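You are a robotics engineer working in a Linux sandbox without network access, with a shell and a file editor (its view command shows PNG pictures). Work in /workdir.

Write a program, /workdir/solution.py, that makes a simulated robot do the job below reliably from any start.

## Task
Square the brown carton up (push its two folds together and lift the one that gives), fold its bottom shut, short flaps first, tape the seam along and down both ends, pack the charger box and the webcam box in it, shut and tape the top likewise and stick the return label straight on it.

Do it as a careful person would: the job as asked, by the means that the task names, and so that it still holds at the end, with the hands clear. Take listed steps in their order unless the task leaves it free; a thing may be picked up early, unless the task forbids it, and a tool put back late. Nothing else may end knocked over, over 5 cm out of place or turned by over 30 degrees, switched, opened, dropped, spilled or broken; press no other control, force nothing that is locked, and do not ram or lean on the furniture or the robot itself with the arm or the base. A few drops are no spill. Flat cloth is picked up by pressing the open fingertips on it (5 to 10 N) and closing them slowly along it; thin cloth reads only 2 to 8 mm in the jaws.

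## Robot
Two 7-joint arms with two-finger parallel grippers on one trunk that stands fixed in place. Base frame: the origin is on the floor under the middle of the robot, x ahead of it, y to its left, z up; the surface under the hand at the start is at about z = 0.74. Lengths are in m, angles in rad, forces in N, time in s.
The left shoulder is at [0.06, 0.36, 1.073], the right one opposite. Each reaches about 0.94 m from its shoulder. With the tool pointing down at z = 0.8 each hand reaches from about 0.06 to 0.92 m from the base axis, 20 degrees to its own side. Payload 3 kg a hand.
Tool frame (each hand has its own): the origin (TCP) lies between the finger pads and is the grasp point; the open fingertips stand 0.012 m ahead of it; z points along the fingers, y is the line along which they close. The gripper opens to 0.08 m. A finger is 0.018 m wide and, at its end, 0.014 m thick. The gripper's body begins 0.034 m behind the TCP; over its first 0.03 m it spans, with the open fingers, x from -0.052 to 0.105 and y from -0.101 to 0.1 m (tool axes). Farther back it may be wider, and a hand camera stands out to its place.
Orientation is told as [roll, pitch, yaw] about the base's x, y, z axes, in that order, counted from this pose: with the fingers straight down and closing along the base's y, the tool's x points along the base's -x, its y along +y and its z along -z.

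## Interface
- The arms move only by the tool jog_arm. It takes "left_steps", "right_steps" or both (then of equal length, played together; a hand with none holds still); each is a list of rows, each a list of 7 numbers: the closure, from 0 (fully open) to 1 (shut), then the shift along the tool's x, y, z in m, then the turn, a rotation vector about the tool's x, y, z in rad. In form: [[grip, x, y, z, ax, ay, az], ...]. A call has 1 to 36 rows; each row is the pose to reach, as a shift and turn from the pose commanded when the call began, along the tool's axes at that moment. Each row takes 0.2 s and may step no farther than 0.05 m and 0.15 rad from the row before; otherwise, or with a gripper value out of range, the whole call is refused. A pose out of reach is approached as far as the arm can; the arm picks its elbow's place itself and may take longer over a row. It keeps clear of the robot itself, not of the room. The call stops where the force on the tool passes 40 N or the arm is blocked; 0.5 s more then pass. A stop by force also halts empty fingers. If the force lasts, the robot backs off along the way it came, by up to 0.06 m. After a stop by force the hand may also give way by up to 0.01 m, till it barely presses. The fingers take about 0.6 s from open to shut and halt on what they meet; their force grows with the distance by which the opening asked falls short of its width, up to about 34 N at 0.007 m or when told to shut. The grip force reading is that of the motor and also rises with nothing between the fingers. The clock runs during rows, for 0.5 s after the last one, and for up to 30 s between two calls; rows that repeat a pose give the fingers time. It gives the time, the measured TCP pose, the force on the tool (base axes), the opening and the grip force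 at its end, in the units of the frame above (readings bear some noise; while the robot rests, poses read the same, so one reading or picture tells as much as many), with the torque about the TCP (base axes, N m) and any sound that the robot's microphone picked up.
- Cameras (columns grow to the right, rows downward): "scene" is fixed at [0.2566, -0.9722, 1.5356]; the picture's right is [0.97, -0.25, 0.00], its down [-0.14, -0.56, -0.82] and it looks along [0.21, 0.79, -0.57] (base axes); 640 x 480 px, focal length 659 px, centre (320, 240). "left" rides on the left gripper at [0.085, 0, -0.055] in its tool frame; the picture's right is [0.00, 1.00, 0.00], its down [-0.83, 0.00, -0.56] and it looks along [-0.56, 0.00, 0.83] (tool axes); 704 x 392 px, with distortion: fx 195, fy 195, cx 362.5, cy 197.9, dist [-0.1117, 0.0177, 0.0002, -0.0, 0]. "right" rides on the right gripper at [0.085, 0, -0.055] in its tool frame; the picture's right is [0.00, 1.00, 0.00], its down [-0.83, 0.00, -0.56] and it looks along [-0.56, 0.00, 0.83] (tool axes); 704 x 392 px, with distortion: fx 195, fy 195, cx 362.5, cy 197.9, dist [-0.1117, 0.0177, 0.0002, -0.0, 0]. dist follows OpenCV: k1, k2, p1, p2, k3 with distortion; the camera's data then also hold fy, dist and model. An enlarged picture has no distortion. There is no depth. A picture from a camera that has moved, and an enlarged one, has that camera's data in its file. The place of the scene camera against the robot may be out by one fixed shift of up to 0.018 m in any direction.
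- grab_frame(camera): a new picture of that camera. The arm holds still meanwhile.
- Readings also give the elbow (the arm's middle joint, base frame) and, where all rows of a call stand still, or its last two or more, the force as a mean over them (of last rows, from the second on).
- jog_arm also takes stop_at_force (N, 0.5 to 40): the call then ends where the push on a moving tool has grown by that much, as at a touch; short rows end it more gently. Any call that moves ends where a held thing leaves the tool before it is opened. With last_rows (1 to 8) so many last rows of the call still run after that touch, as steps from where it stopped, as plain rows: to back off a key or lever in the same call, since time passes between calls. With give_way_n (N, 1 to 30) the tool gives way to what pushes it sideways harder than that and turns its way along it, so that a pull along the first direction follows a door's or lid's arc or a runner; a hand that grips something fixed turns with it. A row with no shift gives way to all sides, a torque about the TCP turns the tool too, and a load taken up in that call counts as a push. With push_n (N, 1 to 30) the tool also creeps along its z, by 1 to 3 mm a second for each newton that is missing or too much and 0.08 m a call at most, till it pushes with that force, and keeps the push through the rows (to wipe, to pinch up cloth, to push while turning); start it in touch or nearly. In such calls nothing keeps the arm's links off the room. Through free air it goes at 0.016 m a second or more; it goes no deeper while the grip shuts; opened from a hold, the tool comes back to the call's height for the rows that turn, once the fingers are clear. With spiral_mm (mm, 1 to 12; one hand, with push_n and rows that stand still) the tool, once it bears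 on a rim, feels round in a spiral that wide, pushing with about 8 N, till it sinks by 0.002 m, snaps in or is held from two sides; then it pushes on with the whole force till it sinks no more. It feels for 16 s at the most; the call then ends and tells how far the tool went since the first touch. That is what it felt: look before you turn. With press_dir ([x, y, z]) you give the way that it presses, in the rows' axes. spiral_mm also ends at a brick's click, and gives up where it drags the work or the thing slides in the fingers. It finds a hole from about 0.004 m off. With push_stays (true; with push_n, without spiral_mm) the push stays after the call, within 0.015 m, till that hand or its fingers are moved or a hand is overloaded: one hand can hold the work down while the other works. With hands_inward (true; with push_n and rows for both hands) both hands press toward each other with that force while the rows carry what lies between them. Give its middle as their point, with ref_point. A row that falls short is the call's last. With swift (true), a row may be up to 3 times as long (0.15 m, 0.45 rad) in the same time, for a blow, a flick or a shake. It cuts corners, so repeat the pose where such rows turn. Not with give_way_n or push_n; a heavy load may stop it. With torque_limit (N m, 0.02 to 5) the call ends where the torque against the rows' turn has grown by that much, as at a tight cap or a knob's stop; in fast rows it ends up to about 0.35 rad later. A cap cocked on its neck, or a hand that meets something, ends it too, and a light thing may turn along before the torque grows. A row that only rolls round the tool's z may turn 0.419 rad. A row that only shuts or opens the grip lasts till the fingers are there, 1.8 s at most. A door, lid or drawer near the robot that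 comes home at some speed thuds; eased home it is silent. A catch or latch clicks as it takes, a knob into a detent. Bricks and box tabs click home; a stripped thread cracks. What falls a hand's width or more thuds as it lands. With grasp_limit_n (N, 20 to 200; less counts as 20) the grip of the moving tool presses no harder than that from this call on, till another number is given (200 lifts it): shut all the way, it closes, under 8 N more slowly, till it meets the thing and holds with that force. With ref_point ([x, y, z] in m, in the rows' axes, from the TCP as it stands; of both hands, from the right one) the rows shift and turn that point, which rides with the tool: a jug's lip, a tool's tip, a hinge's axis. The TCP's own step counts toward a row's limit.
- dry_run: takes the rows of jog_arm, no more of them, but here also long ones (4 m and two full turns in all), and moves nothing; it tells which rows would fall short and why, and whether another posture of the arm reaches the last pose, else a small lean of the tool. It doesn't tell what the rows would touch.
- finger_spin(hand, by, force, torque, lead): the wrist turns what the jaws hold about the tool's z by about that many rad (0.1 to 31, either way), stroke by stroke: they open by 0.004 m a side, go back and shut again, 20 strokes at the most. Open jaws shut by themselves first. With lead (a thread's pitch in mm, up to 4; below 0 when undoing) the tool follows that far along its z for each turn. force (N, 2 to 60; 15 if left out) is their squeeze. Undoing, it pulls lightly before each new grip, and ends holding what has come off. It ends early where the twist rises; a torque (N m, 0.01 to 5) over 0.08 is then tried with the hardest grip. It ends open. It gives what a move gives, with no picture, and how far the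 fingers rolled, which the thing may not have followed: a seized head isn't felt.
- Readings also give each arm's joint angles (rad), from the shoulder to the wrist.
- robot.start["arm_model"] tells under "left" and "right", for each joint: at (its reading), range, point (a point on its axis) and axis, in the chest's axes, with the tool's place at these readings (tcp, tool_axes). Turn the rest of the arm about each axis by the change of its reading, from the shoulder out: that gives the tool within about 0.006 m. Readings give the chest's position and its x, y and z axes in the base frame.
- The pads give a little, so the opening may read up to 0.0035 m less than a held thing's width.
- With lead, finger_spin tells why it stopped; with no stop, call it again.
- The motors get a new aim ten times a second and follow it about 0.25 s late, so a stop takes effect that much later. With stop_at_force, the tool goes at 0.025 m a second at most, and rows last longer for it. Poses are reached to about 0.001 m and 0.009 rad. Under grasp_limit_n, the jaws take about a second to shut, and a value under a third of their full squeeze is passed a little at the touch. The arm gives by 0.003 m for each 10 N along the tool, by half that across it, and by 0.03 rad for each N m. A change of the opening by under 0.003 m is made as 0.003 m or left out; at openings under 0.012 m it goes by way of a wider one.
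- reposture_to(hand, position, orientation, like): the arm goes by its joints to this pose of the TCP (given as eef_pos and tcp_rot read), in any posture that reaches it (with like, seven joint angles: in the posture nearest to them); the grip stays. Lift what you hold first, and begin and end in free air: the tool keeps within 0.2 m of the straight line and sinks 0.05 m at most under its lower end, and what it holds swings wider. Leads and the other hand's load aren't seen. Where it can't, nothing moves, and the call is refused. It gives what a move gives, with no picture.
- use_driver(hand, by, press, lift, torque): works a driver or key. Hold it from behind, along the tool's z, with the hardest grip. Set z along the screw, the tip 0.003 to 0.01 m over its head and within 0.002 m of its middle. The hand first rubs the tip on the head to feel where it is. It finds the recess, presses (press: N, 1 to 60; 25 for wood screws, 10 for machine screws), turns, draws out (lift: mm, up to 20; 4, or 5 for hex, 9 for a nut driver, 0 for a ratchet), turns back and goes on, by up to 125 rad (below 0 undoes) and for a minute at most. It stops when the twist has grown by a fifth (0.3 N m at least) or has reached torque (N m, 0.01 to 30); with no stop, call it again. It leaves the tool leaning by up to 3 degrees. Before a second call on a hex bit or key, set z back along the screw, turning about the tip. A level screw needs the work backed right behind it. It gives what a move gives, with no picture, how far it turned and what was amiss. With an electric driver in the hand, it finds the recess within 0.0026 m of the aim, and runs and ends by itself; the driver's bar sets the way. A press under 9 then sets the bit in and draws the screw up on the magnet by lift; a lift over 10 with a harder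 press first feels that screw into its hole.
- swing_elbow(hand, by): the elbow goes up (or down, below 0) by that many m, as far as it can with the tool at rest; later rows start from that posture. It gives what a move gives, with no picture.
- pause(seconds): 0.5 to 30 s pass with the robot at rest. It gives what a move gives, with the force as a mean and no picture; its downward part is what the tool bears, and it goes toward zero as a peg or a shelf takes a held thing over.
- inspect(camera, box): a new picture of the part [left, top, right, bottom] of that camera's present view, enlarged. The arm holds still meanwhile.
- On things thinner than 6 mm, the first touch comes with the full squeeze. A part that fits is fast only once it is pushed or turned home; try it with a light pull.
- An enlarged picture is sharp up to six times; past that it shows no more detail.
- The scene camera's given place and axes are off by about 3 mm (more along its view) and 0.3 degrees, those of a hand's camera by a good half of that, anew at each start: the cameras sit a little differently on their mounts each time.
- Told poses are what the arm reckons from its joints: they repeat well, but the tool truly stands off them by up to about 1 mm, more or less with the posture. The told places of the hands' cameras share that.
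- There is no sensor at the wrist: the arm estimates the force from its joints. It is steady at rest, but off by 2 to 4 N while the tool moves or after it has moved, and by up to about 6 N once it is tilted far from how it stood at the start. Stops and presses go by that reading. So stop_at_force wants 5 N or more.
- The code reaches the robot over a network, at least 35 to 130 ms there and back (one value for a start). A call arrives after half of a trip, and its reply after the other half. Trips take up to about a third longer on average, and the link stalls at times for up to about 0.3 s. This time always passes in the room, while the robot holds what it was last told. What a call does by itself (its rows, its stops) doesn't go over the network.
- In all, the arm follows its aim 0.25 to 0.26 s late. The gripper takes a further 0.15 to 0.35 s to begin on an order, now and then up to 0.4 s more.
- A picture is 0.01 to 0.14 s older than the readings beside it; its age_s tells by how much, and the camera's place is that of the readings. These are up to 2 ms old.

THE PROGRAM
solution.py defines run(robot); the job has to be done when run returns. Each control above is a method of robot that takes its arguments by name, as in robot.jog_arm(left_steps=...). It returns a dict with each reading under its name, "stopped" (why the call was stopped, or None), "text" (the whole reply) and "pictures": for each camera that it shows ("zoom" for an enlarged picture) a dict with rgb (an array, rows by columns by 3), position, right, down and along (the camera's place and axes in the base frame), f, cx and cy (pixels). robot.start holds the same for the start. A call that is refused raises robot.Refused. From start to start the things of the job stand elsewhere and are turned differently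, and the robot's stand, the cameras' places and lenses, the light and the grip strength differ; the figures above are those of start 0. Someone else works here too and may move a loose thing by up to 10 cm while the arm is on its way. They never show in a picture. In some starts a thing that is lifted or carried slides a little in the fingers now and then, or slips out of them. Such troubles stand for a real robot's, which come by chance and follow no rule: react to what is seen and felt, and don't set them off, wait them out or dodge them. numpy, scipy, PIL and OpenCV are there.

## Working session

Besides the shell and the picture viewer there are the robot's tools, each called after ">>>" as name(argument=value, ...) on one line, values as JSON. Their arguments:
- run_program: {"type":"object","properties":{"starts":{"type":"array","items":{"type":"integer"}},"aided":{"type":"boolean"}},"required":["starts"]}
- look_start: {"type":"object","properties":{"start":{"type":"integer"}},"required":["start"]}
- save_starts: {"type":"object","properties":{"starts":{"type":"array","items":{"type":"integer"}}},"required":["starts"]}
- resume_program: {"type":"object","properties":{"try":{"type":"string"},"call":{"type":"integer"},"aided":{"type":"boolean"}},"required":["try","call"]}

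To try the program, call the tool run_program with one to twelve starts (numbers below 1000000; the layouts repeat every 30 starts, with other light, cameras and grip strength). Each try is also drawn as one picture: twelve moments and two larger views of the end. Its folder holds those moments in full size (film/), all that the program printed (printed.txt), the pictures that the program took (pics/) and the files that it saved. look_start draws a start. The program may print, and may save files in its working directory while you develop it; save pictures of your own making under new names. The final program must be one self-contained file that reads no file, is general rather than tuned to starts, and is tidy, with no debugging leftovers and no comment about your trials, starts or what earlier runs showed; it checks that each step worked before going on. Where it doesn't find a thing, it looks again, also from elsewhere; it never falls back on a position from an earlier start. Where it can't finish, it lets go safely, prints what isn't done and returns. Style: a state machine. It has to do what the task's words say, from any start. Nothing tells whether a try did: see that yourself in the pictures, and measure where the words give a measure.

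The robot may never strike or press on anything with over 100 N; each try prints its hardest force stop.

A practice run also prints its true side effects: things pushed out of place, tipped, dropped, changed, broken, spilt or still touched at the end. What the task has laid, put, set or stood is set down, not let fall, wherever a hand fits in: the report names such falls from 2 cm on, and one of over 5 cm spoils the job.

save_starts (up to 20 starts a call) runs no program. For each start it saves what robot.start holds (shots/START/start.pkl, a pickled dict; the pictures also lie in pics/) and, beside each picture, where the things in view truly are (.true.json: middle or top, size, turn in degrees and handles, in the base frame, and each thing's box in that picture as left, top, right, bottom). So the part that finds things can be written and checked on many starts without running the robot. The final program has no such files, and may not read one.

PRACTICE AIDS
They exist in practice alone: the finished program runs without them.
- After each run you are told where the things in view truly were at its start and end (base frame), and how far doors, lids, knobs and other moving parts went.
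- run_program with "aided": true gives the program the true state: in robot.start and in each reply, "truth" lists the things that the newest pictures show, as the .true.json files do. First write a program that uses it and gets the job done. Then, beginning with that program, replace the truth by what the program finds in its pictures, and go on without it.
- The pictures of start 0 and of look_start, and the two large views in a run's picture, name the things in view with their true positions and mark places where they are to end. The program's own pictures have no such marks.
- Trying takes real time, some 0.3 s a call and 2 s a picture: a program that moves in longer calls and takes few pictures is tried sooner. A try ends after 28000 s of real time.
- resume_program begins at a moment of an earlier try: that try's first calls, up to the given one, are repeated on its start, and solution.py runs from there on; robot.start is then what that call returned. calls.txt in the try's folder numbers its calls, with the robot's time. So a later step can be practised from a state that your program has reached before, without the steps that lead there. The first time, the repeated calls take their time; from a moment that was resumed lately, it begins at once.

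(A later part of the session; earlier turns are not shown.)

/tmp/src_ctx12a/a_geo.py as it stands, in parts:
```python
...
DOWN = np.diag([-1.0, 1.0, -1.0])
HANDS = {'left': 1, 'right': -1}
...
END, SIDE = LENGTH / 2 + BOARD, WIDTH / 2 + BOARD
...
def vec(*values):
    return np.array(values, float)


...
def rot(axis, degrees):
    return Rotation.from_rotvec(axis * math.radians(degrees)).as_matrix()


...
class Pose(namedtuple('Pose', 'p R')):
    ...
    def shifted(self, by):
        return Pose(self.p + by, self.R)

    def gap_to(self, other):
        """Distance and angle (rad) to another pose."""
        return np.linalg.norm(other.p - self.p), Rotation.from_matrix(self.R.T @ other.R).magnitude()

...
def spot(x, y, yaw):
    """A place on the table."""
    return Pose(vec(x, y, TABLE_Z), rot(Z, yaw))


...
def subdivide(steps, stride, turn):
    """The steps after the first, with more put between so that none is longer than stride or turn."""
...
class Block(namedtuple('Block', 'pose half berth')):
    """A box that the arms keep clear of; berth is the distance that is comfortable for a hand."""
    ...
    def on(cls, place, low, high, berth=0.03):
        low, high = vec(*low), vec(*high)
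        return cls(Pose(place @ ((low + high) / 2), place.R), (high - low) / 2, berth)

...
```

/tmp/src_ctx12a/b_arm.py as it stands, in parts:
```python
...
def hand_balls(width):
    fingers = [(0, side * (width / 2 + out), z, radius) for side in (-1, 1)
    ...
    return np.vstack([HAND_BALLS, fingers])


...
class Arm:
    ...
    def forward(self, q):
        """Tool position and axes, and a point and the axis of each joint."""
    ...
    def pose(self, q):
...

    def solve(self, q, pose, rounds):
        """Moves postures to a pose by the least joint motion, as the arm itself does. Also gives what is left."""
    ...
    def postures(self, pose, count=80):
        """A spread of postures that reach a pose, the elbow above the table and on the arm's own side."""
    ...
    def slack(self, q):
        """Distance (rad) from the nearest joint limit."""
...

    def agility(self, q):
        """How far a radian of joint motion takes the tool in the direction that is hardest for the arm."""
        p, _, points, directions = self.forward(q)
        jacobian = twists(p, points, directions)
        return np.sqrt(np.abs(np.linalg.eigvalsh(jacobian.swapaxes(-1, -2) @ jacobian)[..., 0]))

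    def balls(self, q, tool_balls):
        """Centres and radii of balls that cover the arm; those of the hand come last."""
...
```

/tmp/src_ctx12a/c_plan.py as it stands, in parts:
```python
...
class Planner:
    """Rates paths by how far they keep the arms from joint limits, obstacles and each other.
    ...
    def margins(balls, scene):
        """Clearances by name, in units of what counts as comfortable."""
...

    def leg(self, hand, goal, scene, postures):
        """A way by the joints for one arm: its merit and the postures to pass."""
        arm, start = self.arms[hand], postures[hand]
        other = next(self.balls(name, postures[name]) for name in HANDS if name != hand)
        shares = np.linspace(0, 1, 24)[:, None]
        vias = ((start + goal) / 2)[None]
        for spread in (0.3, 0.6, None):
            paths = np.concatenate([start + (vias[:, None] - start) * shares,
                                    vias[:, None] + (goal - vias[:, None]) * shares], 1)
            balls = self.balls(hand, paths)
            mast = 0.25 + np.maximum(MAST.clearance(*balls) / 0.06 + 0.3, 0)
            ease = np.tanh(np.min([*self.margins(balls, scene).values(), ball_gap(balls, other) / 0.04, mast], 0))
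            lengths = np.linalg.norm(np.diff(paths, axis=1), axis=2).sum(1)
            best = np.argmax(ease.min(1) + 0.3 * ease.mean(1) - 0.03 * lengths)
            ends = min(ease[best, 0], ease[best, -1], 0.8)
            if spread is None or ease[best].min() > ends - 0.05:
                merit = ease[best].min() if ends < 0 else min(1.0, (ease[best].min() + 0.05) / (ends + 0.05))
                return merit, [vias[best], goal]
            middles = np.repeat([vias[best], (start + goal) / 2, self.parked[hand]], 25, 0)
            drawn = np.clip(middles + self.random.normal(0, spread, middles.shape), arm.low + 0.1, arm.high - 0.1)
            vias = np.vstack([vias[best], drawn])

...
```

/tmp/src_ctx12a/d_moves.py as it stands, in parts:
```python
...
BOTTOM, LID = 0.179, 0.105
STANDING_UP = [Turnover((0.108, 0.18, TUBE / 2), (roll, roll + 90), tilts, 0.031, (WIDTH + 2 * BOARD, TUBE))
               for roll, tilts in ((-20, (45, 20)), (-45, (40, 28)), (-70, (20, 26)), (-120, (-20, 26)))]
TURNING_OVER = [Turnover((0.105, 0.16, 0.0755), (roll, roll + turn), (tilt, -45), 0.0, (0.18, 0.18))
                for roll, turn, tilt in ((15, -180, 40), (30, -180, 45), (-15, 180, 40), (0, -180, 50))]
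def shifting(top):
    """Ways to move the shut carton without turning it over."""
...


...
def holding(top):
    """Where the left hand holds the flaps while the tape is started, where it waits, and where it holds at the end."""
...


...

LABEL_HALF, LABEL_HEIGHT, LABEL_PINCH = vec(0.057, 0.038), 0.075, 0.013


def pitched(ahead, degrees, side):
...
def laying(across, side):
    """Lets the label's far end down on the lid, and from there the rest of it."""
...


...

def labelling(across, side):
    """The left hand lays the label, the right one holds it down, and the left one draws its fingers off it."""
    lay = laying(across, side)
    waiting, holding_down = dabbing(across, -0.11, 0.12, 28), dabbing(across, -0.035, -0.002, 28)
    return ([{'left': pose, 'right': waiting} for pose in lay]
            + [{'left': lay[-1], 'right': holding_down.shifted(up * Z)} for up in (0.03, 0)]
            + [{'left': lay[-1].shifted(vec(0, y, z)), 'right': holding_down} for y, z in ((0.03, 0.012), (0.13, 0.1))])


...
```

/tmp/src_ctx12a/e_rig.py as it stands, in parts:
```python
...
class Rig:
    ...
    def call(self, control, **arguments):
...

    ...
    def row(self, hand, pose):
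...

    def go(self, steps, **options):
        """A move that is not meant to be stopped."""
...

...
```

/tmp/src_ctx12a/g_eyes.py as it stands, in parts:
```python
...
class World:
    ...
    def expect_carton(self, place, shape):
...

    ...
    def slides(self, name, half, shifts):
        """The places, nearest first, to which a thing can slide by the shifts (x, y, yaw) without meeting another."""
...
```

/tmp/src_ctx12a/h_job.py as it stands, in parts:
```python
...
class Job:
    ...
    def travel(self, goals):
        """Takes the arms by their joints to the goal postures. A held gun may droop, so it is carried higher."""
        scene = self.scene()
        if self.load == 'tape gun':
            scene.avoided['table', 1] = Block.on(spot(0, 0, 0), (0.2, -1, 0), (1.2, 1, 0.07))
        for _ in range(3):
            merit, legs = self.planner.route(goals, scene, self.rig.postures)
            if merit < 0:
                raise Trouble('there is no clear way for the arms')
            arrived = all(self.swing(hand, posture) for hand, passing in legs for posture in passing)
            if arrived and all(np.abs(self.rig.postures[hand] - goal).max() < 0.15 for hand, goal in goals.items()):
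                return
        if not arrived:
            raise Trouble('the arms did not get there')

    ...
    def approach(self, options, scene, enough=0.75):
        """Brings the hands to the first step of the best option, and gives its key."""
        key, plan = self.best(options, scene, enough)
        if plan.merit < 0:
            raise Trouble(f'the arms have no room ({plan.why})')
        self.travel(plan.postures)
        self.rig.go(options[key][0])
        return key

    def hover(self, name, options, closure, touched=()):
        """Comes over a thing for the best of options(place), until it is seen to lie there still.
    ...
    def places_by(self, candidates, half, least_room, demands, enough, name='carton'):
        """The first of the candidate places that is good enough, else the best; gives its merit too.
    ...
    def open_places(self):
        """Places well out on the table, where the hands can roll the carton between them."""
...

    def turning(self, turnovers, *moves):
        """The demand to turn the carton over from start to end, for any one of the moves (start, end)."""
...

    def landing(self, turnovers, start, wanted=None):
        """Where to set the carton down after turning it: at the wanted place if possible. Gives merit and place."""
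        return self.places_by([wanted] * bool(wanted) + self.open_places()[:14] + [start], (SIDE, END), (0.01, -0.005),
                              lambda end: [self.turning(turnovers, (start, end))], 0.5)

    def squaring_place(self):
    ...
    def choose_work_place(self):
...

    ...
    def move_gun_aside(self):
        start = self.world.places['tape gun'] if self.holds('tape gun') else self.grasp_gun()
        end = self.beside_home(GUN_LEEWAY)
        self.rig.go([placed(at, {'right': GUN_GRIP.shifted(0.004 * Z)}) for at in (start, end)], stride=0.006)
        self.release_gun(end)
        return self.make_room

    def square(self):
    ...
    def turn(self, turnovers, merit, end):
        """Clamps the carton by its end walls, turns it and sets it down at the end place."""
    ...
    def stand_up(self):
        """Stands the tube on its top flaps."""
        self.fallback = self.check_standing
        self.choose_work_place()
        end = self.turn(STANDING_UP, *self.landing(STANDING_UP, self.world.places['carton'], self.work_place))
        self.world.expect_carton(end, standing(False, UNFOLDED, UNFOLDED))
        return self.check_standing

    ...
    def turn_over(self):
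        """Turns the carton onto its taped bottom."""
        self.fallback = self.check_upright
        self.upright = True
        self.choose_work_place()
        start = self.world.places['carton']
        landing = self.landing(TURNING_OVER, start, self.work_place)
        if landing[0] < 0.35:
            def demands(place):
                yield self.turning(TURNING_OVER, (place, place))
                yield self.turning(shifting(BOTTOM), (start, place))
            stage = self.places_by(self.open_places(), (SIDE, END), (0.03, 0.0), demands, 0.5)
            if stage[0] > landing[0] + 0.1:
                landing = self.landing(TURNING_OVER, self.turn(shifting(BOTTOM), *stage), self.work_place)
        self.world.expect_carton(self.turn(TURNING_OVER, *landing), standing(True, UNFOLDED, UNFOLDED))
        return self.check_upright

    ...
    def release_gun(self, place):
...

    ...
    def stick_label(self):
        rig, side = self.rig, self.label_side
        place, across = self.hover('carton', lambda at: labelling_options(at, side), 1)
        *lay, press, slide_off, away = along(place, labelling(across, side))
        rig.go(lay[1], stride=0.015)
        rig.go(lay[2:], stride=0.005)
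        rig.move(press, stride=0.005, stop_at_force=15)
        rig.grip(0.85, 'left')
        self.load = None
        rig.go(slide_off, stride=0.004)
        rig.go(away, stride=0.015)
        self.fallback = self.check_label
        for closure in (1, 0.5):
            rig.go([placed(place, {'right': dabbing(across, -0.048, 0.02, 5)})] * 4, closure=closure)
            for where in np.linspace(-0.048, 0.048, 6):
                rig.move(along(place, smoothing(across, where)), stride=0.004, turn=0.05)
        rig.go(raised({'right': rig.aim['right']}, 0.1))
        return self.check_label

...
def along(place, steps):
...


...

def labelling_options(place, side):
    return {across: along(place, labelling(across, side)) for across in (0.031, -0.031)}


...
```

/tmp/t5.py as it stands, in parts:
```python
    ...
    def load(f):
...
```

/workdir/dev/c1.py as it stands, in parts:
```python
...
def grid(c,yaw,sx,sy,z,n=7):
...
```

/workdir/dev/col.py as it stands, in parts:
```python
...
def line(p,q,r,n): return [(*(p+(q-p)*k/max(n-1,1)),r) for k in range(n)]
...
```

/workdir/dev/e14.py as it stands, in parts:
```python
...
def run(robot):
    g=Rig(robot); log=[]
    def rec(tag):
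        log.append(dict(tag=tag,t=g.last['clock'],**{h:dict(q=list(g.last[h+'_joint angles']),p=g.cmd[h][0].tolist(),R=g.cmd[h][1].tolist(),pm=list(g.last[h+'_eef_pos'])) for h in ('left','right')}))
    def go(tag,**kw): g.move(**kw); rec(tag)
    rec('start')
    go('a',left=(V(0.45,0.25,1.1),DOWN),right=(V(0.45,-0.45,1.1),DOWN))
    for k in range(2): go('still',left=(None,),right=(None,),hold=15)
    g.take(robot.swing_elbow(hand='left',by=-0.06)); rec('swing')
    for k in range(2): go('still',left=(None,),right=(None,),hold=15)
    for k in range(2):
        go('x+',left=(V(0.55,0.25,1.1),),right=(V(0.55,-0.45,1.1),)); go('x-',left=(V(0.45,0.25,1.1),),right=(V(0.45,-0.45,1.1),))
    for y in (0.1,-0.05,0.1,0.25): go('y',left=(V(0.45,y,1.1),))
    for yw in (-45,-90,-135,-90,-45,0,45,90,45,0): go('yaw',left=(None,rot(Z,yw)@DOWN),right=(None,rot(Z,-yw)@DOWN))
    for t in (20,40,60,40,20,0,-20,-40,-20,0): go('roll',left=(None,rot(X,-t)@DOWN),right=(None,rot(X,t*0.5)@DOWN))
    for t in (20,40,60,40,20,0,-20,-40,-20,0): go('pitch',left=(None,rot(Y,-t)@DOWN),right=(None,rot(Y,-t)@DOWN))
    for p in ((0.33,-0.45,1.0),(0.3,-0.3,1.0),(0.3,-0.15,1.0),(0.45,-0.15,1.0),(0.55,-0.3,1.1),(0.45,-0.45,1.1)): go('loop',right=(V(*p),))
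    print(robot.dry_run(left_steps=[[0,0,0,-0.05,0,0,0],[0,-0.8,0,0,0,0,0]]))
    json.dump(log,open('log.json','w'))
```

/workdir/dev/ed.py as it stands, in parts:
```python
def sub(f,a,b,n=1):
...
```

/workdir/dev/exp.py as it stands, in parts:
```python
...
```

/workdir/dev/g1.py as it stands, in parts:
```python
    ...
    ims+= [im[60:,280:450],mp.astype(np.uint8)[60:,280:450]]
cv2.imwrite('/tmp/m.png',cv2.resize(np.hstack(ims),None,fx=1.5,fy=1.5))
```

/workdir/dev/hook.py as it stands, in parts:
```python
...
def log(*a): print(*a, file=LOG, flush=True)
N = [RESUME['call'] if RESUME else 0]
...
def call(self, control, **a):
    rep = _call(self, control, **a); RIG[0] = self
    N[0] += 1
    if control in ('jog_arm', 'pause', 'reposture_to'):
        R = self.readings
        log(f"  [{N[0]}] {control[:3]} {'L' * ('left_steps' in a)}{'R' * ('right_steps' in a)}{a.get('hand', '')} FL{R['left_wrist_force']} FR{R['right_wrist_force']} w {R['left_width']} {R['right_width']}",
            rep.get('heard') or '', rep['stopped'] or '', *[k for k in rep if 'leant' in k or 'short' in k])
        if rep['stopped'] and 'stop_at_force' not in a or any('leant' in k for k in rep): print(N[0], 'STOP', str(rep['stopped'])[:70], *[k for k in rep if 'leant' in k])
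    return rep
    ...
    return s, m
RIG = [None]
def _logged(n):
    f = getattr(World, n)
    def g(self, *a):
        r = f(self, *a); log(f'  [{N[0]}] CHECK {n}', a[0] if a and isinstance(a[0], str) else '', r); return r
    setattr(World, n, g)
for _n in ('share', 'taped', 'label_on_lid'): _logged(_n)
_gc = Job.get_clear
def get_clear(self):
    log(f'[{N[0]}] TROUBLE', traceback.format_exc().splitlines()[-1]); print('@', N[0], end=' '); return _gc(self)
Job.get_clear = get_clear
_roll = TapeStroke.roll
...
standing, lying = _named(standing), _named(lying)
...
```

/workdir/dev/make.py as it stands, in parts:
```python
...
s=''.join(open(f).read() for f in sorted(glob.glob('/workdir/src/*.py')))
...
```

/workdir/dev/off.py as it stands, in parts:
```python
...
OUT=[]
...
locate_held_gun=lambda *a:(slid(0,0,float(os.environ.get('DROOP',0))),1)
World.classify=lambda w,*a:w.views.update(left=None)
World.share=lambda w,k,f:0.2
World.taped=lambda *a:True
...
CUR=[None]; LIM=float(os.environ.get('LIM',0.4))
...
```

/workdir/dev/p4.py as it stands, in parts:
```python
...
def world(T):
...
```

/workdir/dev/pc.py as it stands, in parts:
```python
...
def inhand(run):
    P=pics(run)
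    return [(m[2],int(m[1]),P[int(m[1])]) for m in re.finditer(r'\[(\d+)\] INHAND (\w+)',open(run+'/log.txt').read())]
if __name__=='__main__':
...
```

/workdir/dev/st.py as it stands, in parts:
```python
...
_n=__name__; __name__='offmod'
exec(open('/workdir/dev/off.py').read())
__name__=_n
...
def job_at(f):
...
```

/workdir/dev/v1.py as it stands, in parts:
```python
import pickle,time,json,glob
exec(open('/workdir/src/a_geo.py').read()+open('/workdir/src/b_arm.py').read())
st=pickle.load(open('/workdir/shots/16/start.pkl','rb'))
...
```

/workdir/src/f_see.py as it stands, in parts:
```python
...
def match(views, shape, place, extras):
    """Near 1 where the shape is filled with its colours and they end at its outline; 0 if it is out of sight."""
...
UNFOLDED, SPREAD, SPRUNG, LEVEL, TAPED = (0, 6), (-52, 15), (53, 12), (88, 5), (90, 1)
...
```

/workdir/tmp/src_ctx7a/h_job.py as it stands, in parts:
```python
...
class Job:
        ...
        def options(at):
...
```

```bash
cd /workdir; cat dev/make.py; ls runs/076_start300027/st_5*; ls runs/076_start300012/st_7*; cat > dev/redo.py <<'E'
"""redo.py st_file call -> /tmp/st.pkl (same memory, later call, measured aim)"""
import sys,pickle,os
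m=pickle.load(open(sys.argv[1],'rb')); m['call']=int(sys.argv[2]); m['aim']=None
out=os.path.dirname(sys.argv[1])+f'/xx_{sys.argv[2]}.pkl'; pickle.dump(m,open(out,'wb')); print(out)
E
```

```text
"""make.py [final] [until=state] [from=runs/x/st_..pkl] [truth] [x=dev/exp.py]"""
import sys,glob,pickle,base64
a=dict((x.split('=')+[''])[:2] for x in sys.argv[1:])
s=''.join(open(f).read() for f in sorted(glob.glob('/workdir/src/*.py')))
if 'final' not in a:
    b=lambda d:f"__import__('pickle').loads(__import__('base64').b64decode({base64.b64encode(d)!r}))"
    s+=f"\nTRUTH={'truth' in a}\nUNTIL={a.get('until')!r}\nSTATES={open('/workdir/dev/states.txt').read().split()!r}\n"
    if 'from' in a:
        f=glob.glob(a['from'])[0]; print(f)
        s+=f"RESUME={b(open(f,'rb').read())}\nARM_MODEL={pickle.load(open('/workdir/shots/16/start.pkl','rb'))['arm_model']!r}\n"
    else: s+="RESUME=None\n"
    s+=open('/workdir/dev/hook.py').read()
    if 'x' in a: s+='\n'+open(a['x']).read()
compile(s,'solution.py','exec'); open(a.get('out','/workdir/solution.py'),'w').write(s)
runs/076_start300027/st_502_check_grip.pkl
runs/076_start300027/st_502_take_gun.pkl
runs/076_start300027/st_513_tape.pkl
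runs/076_start300027/st_536_check_grip.pkl
runs/076_start300027/st_536_take_gun.pkl
runs/076_start300027/st_550_tape.pkl
runs/076_start300027/st_573_check_grip.pkl
runs/076_start300027/st_573_take_gun.pkl
runs/076_start300027/st_588_tape.pkl
runs/076_start300012/st_700_check_tape.pkl
runs/076_start300012/st_710_take_label.pkl
runs/076_start300012/st_724_stick_label.pkl
runs/076_start300012/st_768_check_label.pkl
```

```bash
cd /workdir; cat > dev/exp.py <<'E'
def experiment(job):
    rig = job.rig; place = job.world.places['carton']; arm = job.planner.arms['left']
    first, aside, last = (place @ p for p in holding(job.top))
    def say(tag, rep=None):
        print(tag, np.round(rig.postures['left'], 2), np.round(rig.pose('left').p, 3), np.round(rig.readings['left_elbow'], 2))
        if rep: print('    ', [l[:330] for l in rep['text'].splitlines() if not re.match(r'(left|right|chest|clock)[_ :]', l)])
    def rows(*poses): return [rig.row('left', s['left']) for s in subdivide([rig.aim, *({'left': p} for p in poses)], 0.03, 0.12)]
    def repose(pose, like):
        try:
            rep = rig.call('reposture_to', hand='left', position=pose.p.tolist(), like=list(like), orientation=Rotation.from_matrix(pose.R @ DOWN).as_euler('xyz').tolist()); rig.aim['left'] = pose; say('repose ok')
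        except rig.robot.Refused as e: print('refused', str(e)[:400])
    say('start'); print(first.p)
    say('dry', rig.robot.dry_run(left_steps=rows(first.shifted(0.08 * Z), first.shifted(0.05 * Z))))
    repose(aside, [-0.482, -1.316, 1.548, 2.181, 1.348, 1.444, 1.899])
    rep = rig.call('jog_arm', left_steps=rows(first.shifted(0.08 * Z), first.shifted(0.05 * Z))); say('jog', rep); rig.aim['left'] = first.shifted(0.05 * Z)
    rep = rig.call('jog_arm', left_steps=rows(first.shifted(0.08 * Z), aside)); say('back', rep); rig.aim['left'] = aside
    for by in (-0.05, -0.05):
        try: say(f'swing {by}', rig.call('swing_elbow', hand='left', by=by))
        except rig.robot.Refused as e: print('refused', str(e)[:300])
        say('dry', rig.robot.dry_run(left_steps=rows(first.shifted(0.08 * Z), first.shifted(0.05 * Z))))
    for by in (0.1, 0.05):
        try: say(f'swing {by}', rig.call('swing_elbow', hand='left', by=by))
        except rig.robot.Refused as e: print('refused', str(e)[:300])
        say('dry', rig.robot.dry_run(left_steps=rows(first.shifted(0.08 * Z), first.shifted(0.05 * Z))))
    print('right', rig.postures['right'], rig.readings['right_elbow'])
E
python dev/make.py from=$(python dev/redo.py runs/076_start300027/st_513_tape.pkl 531) x=dev/exp.py
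```

```text
runs/076_start300027/xx_531.pkl
```

>>> resume_program(try="runs/076_start300027", call=531)

```text
start 300027: the program ran to its end; ended at 937 s after 12 calls; force stops 0; side effects: tape gun is still touched; picture: runs/077_start300027/film.png
truly, at the start (base frame, m): brown carton middle [0.449, -0.045, 0.742], turned -66.0 degrees; charger box middle [0.34, 0.186, 0.758], turned 86.0 degrees; brown carton inside top [0.408, -0.063, 0.818], turned -66.0 degrees; webcam box middle [0.436, 0.153, 0.76], turned -80.0 degrees; return label middle [0.664, 0.172, 0.815], turned -76.0 degrees; label feeder middle [0.689, 0.178, 0.777], turned -76.0 degrees; carton leaflet middle [0.762, -0.139, 0.882], turned -90.0 degrees; brown carton back top flap middle [0.59, -0.147, 0.751], turned to 0.0 degrees (shut 90.0, open 0.0); brown carton back wall middle [0.509, -0.182, 0.751], turned to 178.0 degrees (shut 90.0, open 0.0); brown carton front top flap middle [0.531, -0.009, 0.742], turned to 0.0 degrees (shut 90.0, open 0.0); brown carton back bottom flap middle [0.427, -0.218, 0.751], turned to 0.0 degrees (shut 90.0, open 0.0); brown carton left top flap middle [0.513, 0.021, 0.748], turned to 0.0 degrees (shut 90.0, open 0.0); red tape gun middle [0.495, -0.383, 0.769], turned 13.0 degrees; brown carton left wall middle [0.435, -0.013, 0.748], turned to 2.0 degrees (shut 90.0, open 0.0); brown carton front bottom flap middle [0.368, -0.08, 0.742], turned to 0.0 degrees (shut 90.0, open 0.0); brown carton left bottom flap middle [0.357, -0.047, 0.748], turned to 0.0 degrees (shut 90.0, open 0.0)
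truly, at the end (base frame, m): webcam box middle [0.39, -0.212, 0.799], turned -9.0 degrees; return label middle [0.664, 0.172, 0.815], turned -76.0 degrees; red tape gun middle [0.424, -0.008, 1.086], turned -174.0 degrees; brown carton back top flap middle [0.345, -0.204, 0.866], turned to 53.0 degrees (shut 90.0, open 0.0); brown carton back wall middle [0.315, -0.199, 0.792], turned to 92.5 degrees (shut 90.0, open 0.0); brown carton left top flap middle [0.405, -0.137, 0.84], turned to 89.2 degrees (shut 90.0, open 0.0); brown carton left wall middle [0.41, -0.099, 0.792], turned to 87.5 degrees (shut 90.0, open 0.0); brown carton right top flap middle [0.377, -0.281, 0.838], turned to 91.9 degrees (shut 90.0, open 0.0); brown carton front top flap middle [0.437, -0.214, 0.866], turned to 53.0 degrees (shut 90.0, open 0.0); brown carton right wall middle [0.372, -0.319, 0.792], turned to 87.5 degrees (shut 90.0, open 0.0); brown carton right bottom flap middle [0.377, -0.281, 0.747], turned to 91.9 degrees (shut 90.0, open 0.0)
truly, parts that move: brown carton back top flap turns from 90 (shut) to 0 (open) degrees: 0 at the start, -88.5 to 90.3 on the way, 53 at the end; brown carton back wall turns from 90 (shut) to 0 (open) degrees: 178 at the start, 46 to 178 on the way, 92.5 at the end; brown carton front top flap turns from 90 (shut) to 0 (open) degrees: 0 at the start, -87.8 to 90.3 on the way, 53 at the end; brown carton back bottom flap turns from 90 (shut) to 0 (open) degrees: 0 at the start, -1.7 to 90.4 on the way, 90 at the end; brown carton left top flap turns from 90 (shut) to 0 (open) degrees: 0 at the start, -0.6 to 147.1 on the way, 89.2 at the end; brown carton left wall turns from 90 (shut) to 0 (open) degrees: 2 at the start, 2 to 134 on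 the way, 87.5 at the end; brown carton front bottom flap turns from 90 (shut) to 0 (open) degrees: 0 at the start, -1.4 to 90.3 on the way, 90 at the end; brown carton left bottom flap turns from 90 (shut) to 0 (open) degrees: 0 at the start, -0.2 to 148.1 on the way, 89.7 at the end
start [-0.49 -0.94  1.68  2.22  1.09  1.13  1.99] [ 0.206 -0.145  0.917] [-0.13  0.17  1.25]
[ 0.383 -0.237  0.857]
dry [-0.49 -0.94  1.68  2.22  1.09  1.13  1.99] [ 0.206 -0.145  0.917] [-0.13  0.17  1.25]
     []
refused it found no way there; nothing moved
jog [-0.64 -0.72  1.82  2.16  0.88  0.97  2.07] [ 0.234 -0.159  0.92 ] [-0.07  0.16  1.3 ]
     []
back [-0.18 -0.95  1.5   2.36  1.08  1.21  2.08] [ 0.134 -0.107  0.944] [-0.18  0.23  1.26]
     []
swing -0.05 [-0.18 -0.95  1.51  2.36  1.08  1.21  2.08] [ 0.135 -0.107  0.944] [-0.18  0.23  1.26]
     []
dry [-0.18 -0.95  1.51  2.36  1.08  1.21  2.08] [ 0.135 -0.107  0.944] [-0.18  0.23  1.26]
     []
swing -0.05 [-0.18 -0.95  1.51  2.36  1.08  1.21  2.08] [ 0.135 -0.107  0.944] [-0.18  0.23  1.26]
     []
dry [-0.18 -0.95  1.51  2.36  1.08  1.21  2.08] [ 0.135 -0.107  0.944] [-0.18  0.23  1.26]
     []
swing 0.1 [-0.18 -0.95  1.51  2.36  1.08  1.21  2.08] [ 0.135 -0.107  0.944] [-0.18  0.23  1.26]
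     []
dry [-0.18 -0.95  1.51  2.36  1.08  1.21  2.08] [ 0.135 -0.107  0.944] [-0.18  0.23  1.26]
     []
swing 0.05 [-0.18 -0.95  1.51  2.36  1.08  1.21  2.08] [ 0.135 -0.107  0.944] [-0.18  0.23  1.26]
     []
dry [-0.18 -0.95  1.51  2.36  1.08  1.21  2.08] [ 0.135 -0.107  0.944] [-0.18  0.23  1.26]
     []
right [-0.258  0.543  0.883  1.623  0.529  2.035  0.935] [0.2781, -0.3521, 1.3161]
end 537 None 5s
```

```bash
cd /workdir; cat > /tmp/a.py <<'E'
exec(open('/workdir/dev/lk.py').read())
ref=[];acc=[]
for run in sorted(glob.glob('runs/06[7-9]*')+glob.glob('runs/07[06]*')):
    lines=open(run+'/log.txt').read().splitlines(); bad=False; prev_ok=False; state=''; lastrep=None
    for l in lines:
        if '==' in l: state=l.split()[2]
        if l.startswith('  plan'): bad=False; prev_ok=False; lastrep=None
        if ' rep left' in l: prev_ok=True; lastrep=1
        if 'REFUSED left' in l:
            q=vec(*map(float,l.split('[')[2].strip(' ]').split()))
            if prev_ok: ref.append((state,q))
            bad=True; prev_ok=False
        m=re.match(r'  \[(\d+)\] spy',l)
        if m and not bad and lastrep:
            for n in (int(m[1])-1,int(m[1])):
                try: acc.append((state,pickle.load(open(f'{run}/look_{n:03d}.pkl','rb'))['q']['left'])); break
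                except FileNotFoundError: pass
            lastrep=None
pickle.dump((ref,acc),open('/tmp/ra.pkl','wb'))
A=ARMS['left']
def segs(q):
    p,R,pts,d=A.forward(q); return [(pts[0],pts[3]),(pts[3],pts[4]),(pts[4],pts[6]),(pts[6],p)]
def near(q,c):
    best=None
    for a,b in segs(q):
        t=np.clip((c-a)@(b-a)/((b-a)@(b-a)),0,1); x=a+t*(b-a)
        if best is None or np.linalg.norm(x-c)<np.linalg.norm(best-c): best=x
    return best
import matplotlib; matplotlib.use('Agg'); import matplotlib.pyplot as plt
fig,ax=plt.subplots(1,2,figsize=(11,5))
for S,col in ((acc,'g'),(ref,'r')):
    for st,q in S:
        for a,b in segs(q):
            if a[1]*b[1]<0:
                x=a+(b-a)*a[1]/(a[1]-b[1]); ax[0].plot(x[0],x[2],col+'.')
        x=near(q,vec(0,0,1.15)); ax[1].plot(np.hypot(x[0],x[1])*np.sign(x[0]+x[1]),x[2],col+'.')
for a in ax: a.set_xlim(-0.1,0.3); a.set_ylim(1.0,1.4); a.grid()
plt.savefig('/tmp/m.png',dpi=80); print(len(ref),len(acc))
E
OMP_NUM_THREADS=1 python /tmp/a.py
```

```text
Traceback (most recent call last):
  File "/tmp/a.py", line 29, in <module>
    import matplotlib; matplotlib.use('Agg'); import matplotlib.pyplot as plt
    ^^^^^^^^^^^^^^^^^
ModuleNotFoundError: No module named 'matplotlib'
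```

```bash
cd /workdir; cat > /tmp/b.py <<'E'
exec(open('/workdir/dev/lk.py').read())
ref,acc=pickle.load(open('/tmp/ra.pkl','rb')); A=ARMS['left']; print(len(ref),len(acc))
def segs(q):
    p,R,pts,d=A.forward(q); return [(pts[0],pts[3]),(pts[3],pts[4]),(pts[4],pts[6]),(pts[6],p)]
im=np.full((500,1000,3),255,np.uint8)
def dot(k,x,z,col): cv2.circle(im,(int(500*k+(x+0.1)*1200),int((1.42-z)*1200)),3,col,-1)
for k in (0,1):
    for x in (-0.1,0,0.1,0.2): cv2.line(im,(int(500*k+(x+0.1)*1200),0),(int(500*k+(x+0.1)*1200),500),(200,200,200)); cv2.putText(im,str(x),(int(500*k+(x+0.1)*1200),495),0,0.4,(0,0,0))
for z in (1.1,1.2,1.3,1.4): cv2.line(im,(0,int((1.42-z)*1200)),(1000,int((1.42-z)*1200)),(200,200,200)); cv2.putText(im,str(z),(2,int((1.42-z)*1200)),0,0.4,(0,0,0))
for S,col in ((acc,(0,160,0)),(ref,(0,0,255))):
    for st,q in S:
        P=np.vstack([np.linspace(a,b,30) for a,b in segs(q)])
        i=np.argmin(np.abs(P[:,1])); 
        if abs(P[i,1])<0.02: dot(0,P[i,0],P[i,2],col)
        x=P[np.argmin(np.hypot(P[:,0],P[:,1]))]; dot(1,np.hypot(x[0],x[1])*np.sign(x[0]+x[1]),x[2],col)
cv2.imwrite('/tmp/m.png',im)
E
OMP_NUM_THREADS=1 python /tmp/b.py
```

```text
34 961
```

View /tmp/m.png

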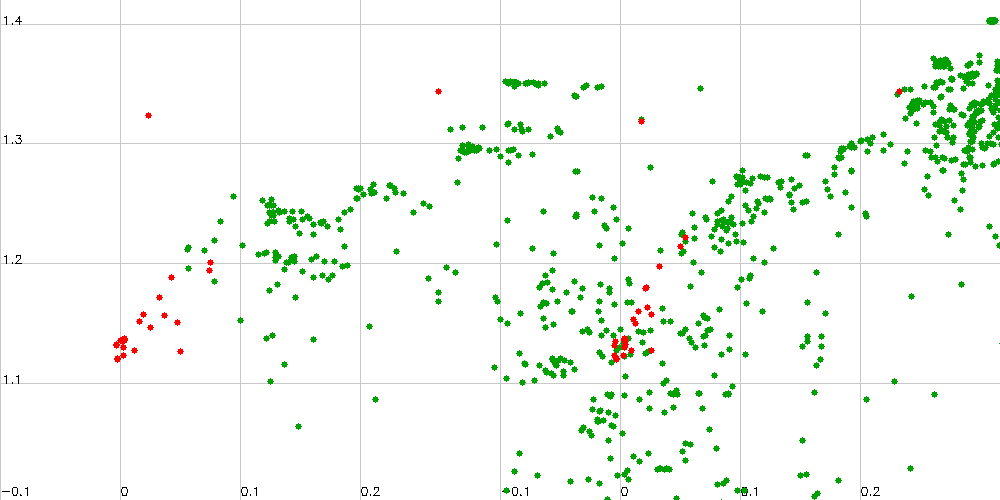

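```bash
cd /workdir; cat runs/076_start300018/printed.txt | cut -c1-250; sed -n '/^  \[63[6-9]\]/,/^  \[66[0-2]\]/p' runs/076_start300018/log.txt | cut -c1-190 | sed 's/FL\[[^]]*\]//'; grep -h "label middle\|STOP" runs/076*/printed.txt | cut -c1-150
```

```text
tape: a move was stopped: a hand fell short of its aim
@ 485 506 STOP stopped in row 7 (left hand): the arm was blocked (arm near the other 
651 STOP stopped in row 11 (right hand): the force on the tool passed its limit
Done.
end 668 check_label 1011s
  [636] jog L  FR[2.6, 0.8, 0.5] w 0.0122 0.0  
  [637] jog LR  FR[-1.2, 2.4, 17.8] w 0.0122 0.0004  
  [638] jog LR  FR[-1.2, 2.3, 17.8] w 0.0122 0.0002  
  [639] jog R  FR[1.1, -0.8, -1.6] w 0.0122 0.0  
  [640] jog R  FR[1.4, -1.9, -2.1] w 0.0122 0.0  
  [641] jog R  FR[1.7, -0.3, -1.1] w 0.0122 0.0  
  [642] jog R  FR[2.5, -1.7, -1.8] w 0.0122 0.0  
  [643] jog R  FR[1.8, -0.7, -0.7] w 0.0122 0.0  
  [644] jog R  FR[0.6, -0.6, -1.5] w 0.0122 0.0  
  [645] jog R  FR[1.5, -1.2, -1.6] w 0.0122 0.0  
  [646] jog R  FR[1.6, -1.1, -1.1] w 0.0122 0.0401  
  [647] jog R  FR[1.1, -1.8, -0.2] w 0.0122 0.0401  
  [648] jog R  FR[1.7, 0.4, -0.9] w 0.0122 0.0401  
  [649] jog R  FR[0.3, -1.5, -1.9] w 0.0122 0.0401  
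  [650] jog R  FR[1.6, 0.0, -1.6] w 0.0122 0.0401  
  [651] jog R  FR[1.6, -0.8, 0.7] w 0.0122 0.0399  stopped in row 11 (right hand): the force on the tool passed its limit at 44 N (the readings are from after the stop); th
  [652] jog R  FR[1.6, -1.5, -1.0] w 0.0122 0.0401  
  [653] jog R  FR[0.7, -0.5, -0.3] w 0.0122 0.0401  
[653] == check_label t=1216.8
  plan 0 0.98 right joint limit
  route 1.00 ['left', 'right']
  [654] rep left  FR[1.0, -0.5, -0.5] w 0.0122 0.0401  
  [655] rep left  FR[0.6, 0.0, -0.8] w 0.0122 0.0401  
  [656] rep left  FR[1.6, -0.6, -1.1] w 0.0122 0.0401  
  [657] rep left  FR[1.2, -1.3, -1.1] w 0.0122 0.0401  
  [658] rep left  FR[2.5, -1.0, 0.0] w 0.0122 0.0401  
  [659] rep left  FR[1.6, -0.5, -0.5] w 0.0122 0.0401  
  [660] rep right  FR[1.9, -0.6, -1.9] w 0.0122 0.0401  
344 STOP stopped in row 3 (left hand): the held thing left the tool; the comman
@ 485 506 STOP stopped in row 7 (left hand): the arm was blocked (arm near the other 
651 STOP stopped in row 11 (right hand): the force on the tool passed its limit
164 STOP stopped in row 4 (right hand): the held thing left the tool; the comma
163 STOP stopped in row 4 (right hand): the held thing left the tool; the comma
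355 STOP stopped in row 5 (left hand): the held thing left the tool; the comman
```

```bash
cd /workdir; python - <<'E'
import sys; sys.path.insert(0,'dev')
from ed import *
# entry postures
sub('src/b_arm.py','''    def agility(self, q):''','''    def off_axis(self, q):
        """How far from the base axis the line from elbow to wrist passes."""
        points = self.forward(q)[2][:, :2]
        return np.linalg.norm(np.linspace(points[3], points[4], 40), axis=1).min()

    def agility(self, q):''')
sub('src/c_plan.py','''    def leg(self, hand, goal, scene, postures):''','''    def entry(self, hand, goal, scene):
        """A posture from which a sideways jog ends in the goal, if that is too near the base axis to be gone to."""
        arm, q = self.arms[hand], goal
        for shift in np.arange(0.02, 0.3, 0.02):
            if arm.off_axis(q) > 0.075:
                return q
            q = arm.solve(q[None], arm.pose(goal).shifted(shift * HANDS[hand] * Y), 3)[0][0]
            if min(*self.margins(self.balls(hand, q), scene).values(), arm.slack(q) / 0.1) < 0.3:
                break
        return goal

    def leg(self, hand, goal, scene, postures):''')
sub('src/h_job.py','''        self.travel(plan.postures)
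        self.rig.go(options[key][0])
''','''        entries = {hand: self.planner.entry(hand, goal, self.scene()) for hand, goal in plan.postures.items()}
        self.travel(entries)
        self.rig.go(options[key][0])
''')
# label in travel
sub('src/h_job.py','''        """Takes the arms by their joints to the goal postures. A held gun may droop, so it is carried higher."""
        scene = self.scene()
        if self.load == 'tape gun':
            scene.avoided['table', 1] = Block.on(spot(0, 0, 0), (0.2, -1, 0), (1.2, 1, 0.07))
''','''        """Takes the arms by their joints to the goal postures, with room for a held gun or label to droop."""
        scene = self.scene()
        if self.load == 'tape gun':
            scene.avoided['table', 1] = Block.on(spot(0, 0, 0), (0.2, -1, 0), (1.2, 1, 0.07))
        elif self.load == 'label':
            self.planner.tool_balls['left'] = np.vstack([hand_balls(0), LABEL_BALLS])
''')
sub('src/d_moves.py','''LABEL_HALF, LABEL_HEIGHT, LABEL_PINCH = vec(0.057, 0.038), 0.075, 0.013
''','''LABEL_HALF, LABEL_HEIGHT, LABEL_PINCH = vec(0.057, 0.038), 0.075, 0.013
LABEL_BALLS = vec((0, 0, 0.04, 0.045), (0, 0, 0.085, 0.055))
''')
# twist
sub('src/d_moves.py','''def labelling(across, side):
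    """The left hand lays the label, the right one holds it down, and the left one draws its fingers off it."""
    lay = laying(across, side)
''','''def labelling(across, side, twist):
    """The left hand lays the label, the right one holds it down, and the left one draws its fingers off it.

    The label sits that many degrees askew between the fingers.
    """
    lay = [Pose(pose.p, pose.R @ rot(Y, -twist)) for pose in laying(across, side)]
''')
sub('src/h_job.py','''def labelling_options(place, side):
    return {across: along(place, labelling(across, side)) for across in (0.031, -0.031)}
''','''def labelling_options(place, side, twist=0.0):
    return {across: along(place, labelling(across, side, twist)) for across in (0.031, -0.031)}
''')
sub('src/h_job.py','''        *lay, press, slide_off, away = along(place, labelling(across, side))
''','''        twist, clearness = locate_held_label(self.world.views['right'], rig.pose('left'))
        if clearness > 0.55 and abs(twist) > 5:
            place, across = self.hover('carton', lambda at: labelling_options(at, side, twist), 1)
        else:
            twist = 0.0
        *lay, press, slide_off, away = labelling_options(place, side, twist)[across]
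''')
# landing
sub('src/h_job.py','''    def landing(self, turnovers, start, wanted=None):
        """Where to set the carton down after turning it: at the wanted place if possible. Gives merit and place."""
        return self.places_by([wanted] * bool(wanted) + self.open_places()[:14] + [start], (SIDE, END), (0.01, -0.005),
                              lambda end: [self.turning(turnovers, (start, end))], 0.5)
''','''    def landing(self, turnovers):
        """Where to set the carton down after turning it: at the work place if possible. Gives merit and place."""
        start = self.world.places['carton']
        shifts = itertools.product((-0.03, 0, 0.03), np.arange(-0.024, 0.03, 0.012), (-8, 0, 8))
        places = [self.work_place, *self.open_places()[:14], *self.world.slides('carton', (SIDE, END), shifts)]
        return self.places_by(places, (SIDE, END), (0.01, -0.005), lambda end: [self.turning(turnovers, (start, end))],
                              0.5)
''')
sub('src/h_job.py','''        end = self.turn(STANDING_UP, *self.landing(STANDING_UP, self.world.places['carton'], self.work_place))
        self.world.expect_carton(end, standing(False, UNFOLDED, UNFOLDED))
''','''        landing = self.landing(STANDING_UP)
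        if landing[0] < 0.25 and not self.gun_home:
            return self.move_gun_aside
        self.world.expect_carton(self.turn(STANDING_UP, *landing), standing(False, UNFOLDED, UNFOLDED))
''')
sub('src/h_job.py','''        self.release_gun(end)
        return self.make_room
''','''        self.release_gun(end)
        return self.stand_up if 'square the carton' in self.done else self.make_room
''')
sub('src/h_job.py','''        landing = self.landing(TURNING_OVER, start, self.work_place)
''','''        landing = self.landing(TURNING_OVER)
''')
sub('src/h_job.py','''                landing = self.landing(TURNING_OVER, self.turn(shifting(BOTTOM), *stage), self.work_place)
''','''                self.turn(shifting(BOTTOM), *stage)
                landing = self.landing(TURNING_OVER)
''')
sub('dev/hook.py','''RIG = [None]
''','''RIG = [None]
_lhl = locate_held_label
def locate_held_label(view, tool):
    r = _lhl(view, tool); log(f'  [{N[0]}] CHECK held label', np.round(r, 2)); return r
_entry = Planner.entry
def entry(self, hand, goal, scene):
    q = _entry(self, hand, goal, scene); a = self.arms[hand]
    if a.off_axis(goal) <= 0.075: log(f'  entry {hand} off {a.off_axis(goal):.3f} shift {a.pose(q).gap_to(a.pose(goal))[0]:.2f}')
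    return q
Planner.entry = entry
''')
sub('dev/off.py','''World.classify=lambda w,*a:w.views.update(left=None)
''','''World.classify=lambda w,*a:w.views.update(left=None,right=None)
locate_held_label=lambda *a:(float(os.environ.get('TWIST',0)),1)
_entry=Planner.entry
def entry(p,hand,goal,scene):
    q=_entry(p,hand,goal,scene); a=p.arms[hand]
    if a.off_axis(q)<=0.075: OUT.append(f'NOENTRY:{CUR[0]}={a.off_axis(q):.3f}')
    return q
Planner.entry=entry
''')
E
cat > /tmp/a.py <<'E'
exec(open('/workdir/dev/st.py').read())
import time
job=job_at('runs/076_start300029/st_056_stand_up.pkl')
job.choose_work_place(); t=time.time(); m,p=job.landing(STANDING_UP); print(m,p.p,p.yaw,time.time()-t)
E
OMP_NUM_THREADS=1 python /tmp/a.py; OMP_NUM_THREADS=1 timeout 560 python dev/off.py 29 27 12 18 20 25 2>&1 | cut -c1-600
```

```text
0.63811415497142 [ 0.45 -0.23  0.74] 15.456584070946887 1.7626762390136719
29 T0.52,-0.18,0 62s ma>0.44,-0.18,8 st>0.44,-0.20,8 ca>0.39,-0.15,-16 tu>0.39,-0.19,-8
27 T0.57,-0.13,0 75s ca>0.42,-0.17,-24 tu>0.43,-0.15,-16 ca>0.42,-0.21,-8
12 T0.57,-0.23,0 58s ma>0.42,-0.25,-7 st>0.44,-0.31,-7 ca>0.38,-0.17,-8 ca>0.38,-0.20,-8
18 T0.52,-0.13,0 71s ma>0.44,-0.13,0 st>0.44,-0.15,8 ca>0.39,-0.18,-24 tu>0.41,-0.13,0 ca>0.39,-0.25,-16
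20 T0.52,-0.18,-0 55s ca>0.39,-0.16,-16 tu>0.45,-0.14,-0 ca>0.37,-0.19,-8 DRAWweb0.00,0.02,-0
25 T0.52,-0.23,-0 46s make_room=0.38(right joint li) ma>0.40,-0.24,16 ca>0.39,-0.17,-16 tu>0.41,-0.15,-0 ca>0.35,-0.17,-8 DRAWcha-0.00,-0.03,0 check_tape=0.31(right joint li)
```

```bash
cd /workdir; python dev/make.py from=$(python dev/redo.py runs/076_start300012/st_724_stick_label.pkl 738)
```

```text
runs/076_start300012/xx_738.pkl
```

>>> resume_program(try="runs/076_start300012", call=738)

```text
start 300012: the program ran to its end; ended at 1358 s after 61 calls; force stops 0; side effects: none; picture: runs/078_start300012/film.png
truly, at the start (base frame, m): brown carton middle [0.508, -0.163, 0.742], turned -97.0 degrees; charger box middle [0.385, 0.124, 0.758], turned -172.0 degrees; brown carton inside top [0.464, -0.157, 0.818], turned -97.0 degrees; webcam box middle [0.436, 0.017, 0.76], turned 145.0 degrees; return label middle [0.56, 0.076, 0.815], turned -78.0 degrees; brown carton back wall middle [0.489, -0.312, 0.751], turned to 178.0 degrees (shut 90.0, open 0.0); brown carton right wall middle [0.485, -0.347, 0.744], turned to 2.0 degrees (shut 90.0, open 0.0); brown carton back top flap middle [0.577, -0.323, 0.751], turned to 0.0 degrees (shut 90.0, open 0.0); red tape gun middle [0.481, -0.5, 0.769], turned 0.0 degrees; label feeder middle [0.586, 0.081, 0.777], turned -78.0 degrees; brown carton right bottom flap middle [0.401, -0.336, 0.744], turned to -0.0 degrees (shut 90.0, open 0.0); brown carton back bottom flap middle [0.401, -0.301, 0.751], turned to 0.0 degrees (shut 90.0, open 0.0); carton leaflet middle [0.759, -0.285, 0.882], turned -90.0 degrees; brown carton front top flap middle [0.596, -0.174, 0.742], turned to 0.0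 degrees (shut 90.0, open 0.0); brown carton left wall middle [0.513, -0.128, 0.748], turned to 2.0 degrees (shut 90.0, open 0.0); brown carton left top flap middle [0.597, -0.139, 0.748], turned to 0.0 degrees (shut 90.0, open 0.0)
truly, at the end (base frame, m): brown carton middle [0.461, -0.231, 0.792], turned -94.0 degrees; return label middle [0.415, -0.235, 0.846], turned 174.0 degrees; brown carton right top flap middle [0.379, -0.301, 0.838], turned to 91.9 degrees (shut 90.0, open 0.0); brown carton right wall middle [0.377, -0.339, 0.792], turned to 88.2 degrees (shut 90.0, open 0.0); brown carton front top flap middle [0.423, -0.228, 0.843], turned to 89.4 degrees (shut 90.0, open 0.0); brown carton back top flap middle [0.346, -0.228, 0.843], turned to 89.3 degrees (shut 90.0, open 0.0); red tape gun middle [0.482, -0.498, 0.769], turned 2.0 degrees
truly, parts that move: brown carton back wall turns from 90 (shut) to 0 (open) degrees: 178 at the start, 45 to 178 on the way, 91.8 at the end; brown carton right wall turns from 90 (shut) to 0 (open) degrees: 2 at the start, 2 to 135 on the way, 88.2 at the end; brown carton back top flap turns from 90 (shut) to 0 (open) degrees: 0 at the start, -87.9 to 90.3 on the way, 89.3 at the end; brown carton right bottom flap turns from 90 (shut) to 0 (open) degrees: -0 at the start, -0.4 to 161 on the way, 94.6 at the end; brown carton back bottom flap turns from 90 (shut) to 0 (open) degrees: 0 at the start, -1.5 to 90.5 on the way, 90 at the end; brown carton front top flap turns from 90 (shut) to 0 (open) degrees: 0 at the start, -87.7 to 90.3 on the way, 89.4 at the end; brown carton left wall turns from 90 (shut) to 0 (open) degrees: 2 at the start, 2 to 135 on the way, 88.2 at the end; brown carton left top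 flap turns from 90 (shut) to 0 (open) degrees: 0 at the start, -0.2 to 145.6 on the way, 89.7 at the end
746 stick_label carton moved [  7. -27.] 0.92
Done.
end 799 check_label 79s
```

```bash
cd /workdir; d=$(ls -d runs/* | tail -1); echo $d; grep "CHECK\|plan\|TROUB" $d/log.txt; python dev/make.py
```

```text
runs/078_start300012
  plan 0.031 0.44 other arm
  plan 0.031 0.45 other arm
  [754] CHECK held label [7.47 0.93]
  plan 0.031 0.45 other arm
  plan 0 0.98 right joint limit
  [795] CHECK label_on_lid  -1.7882390416203293
```

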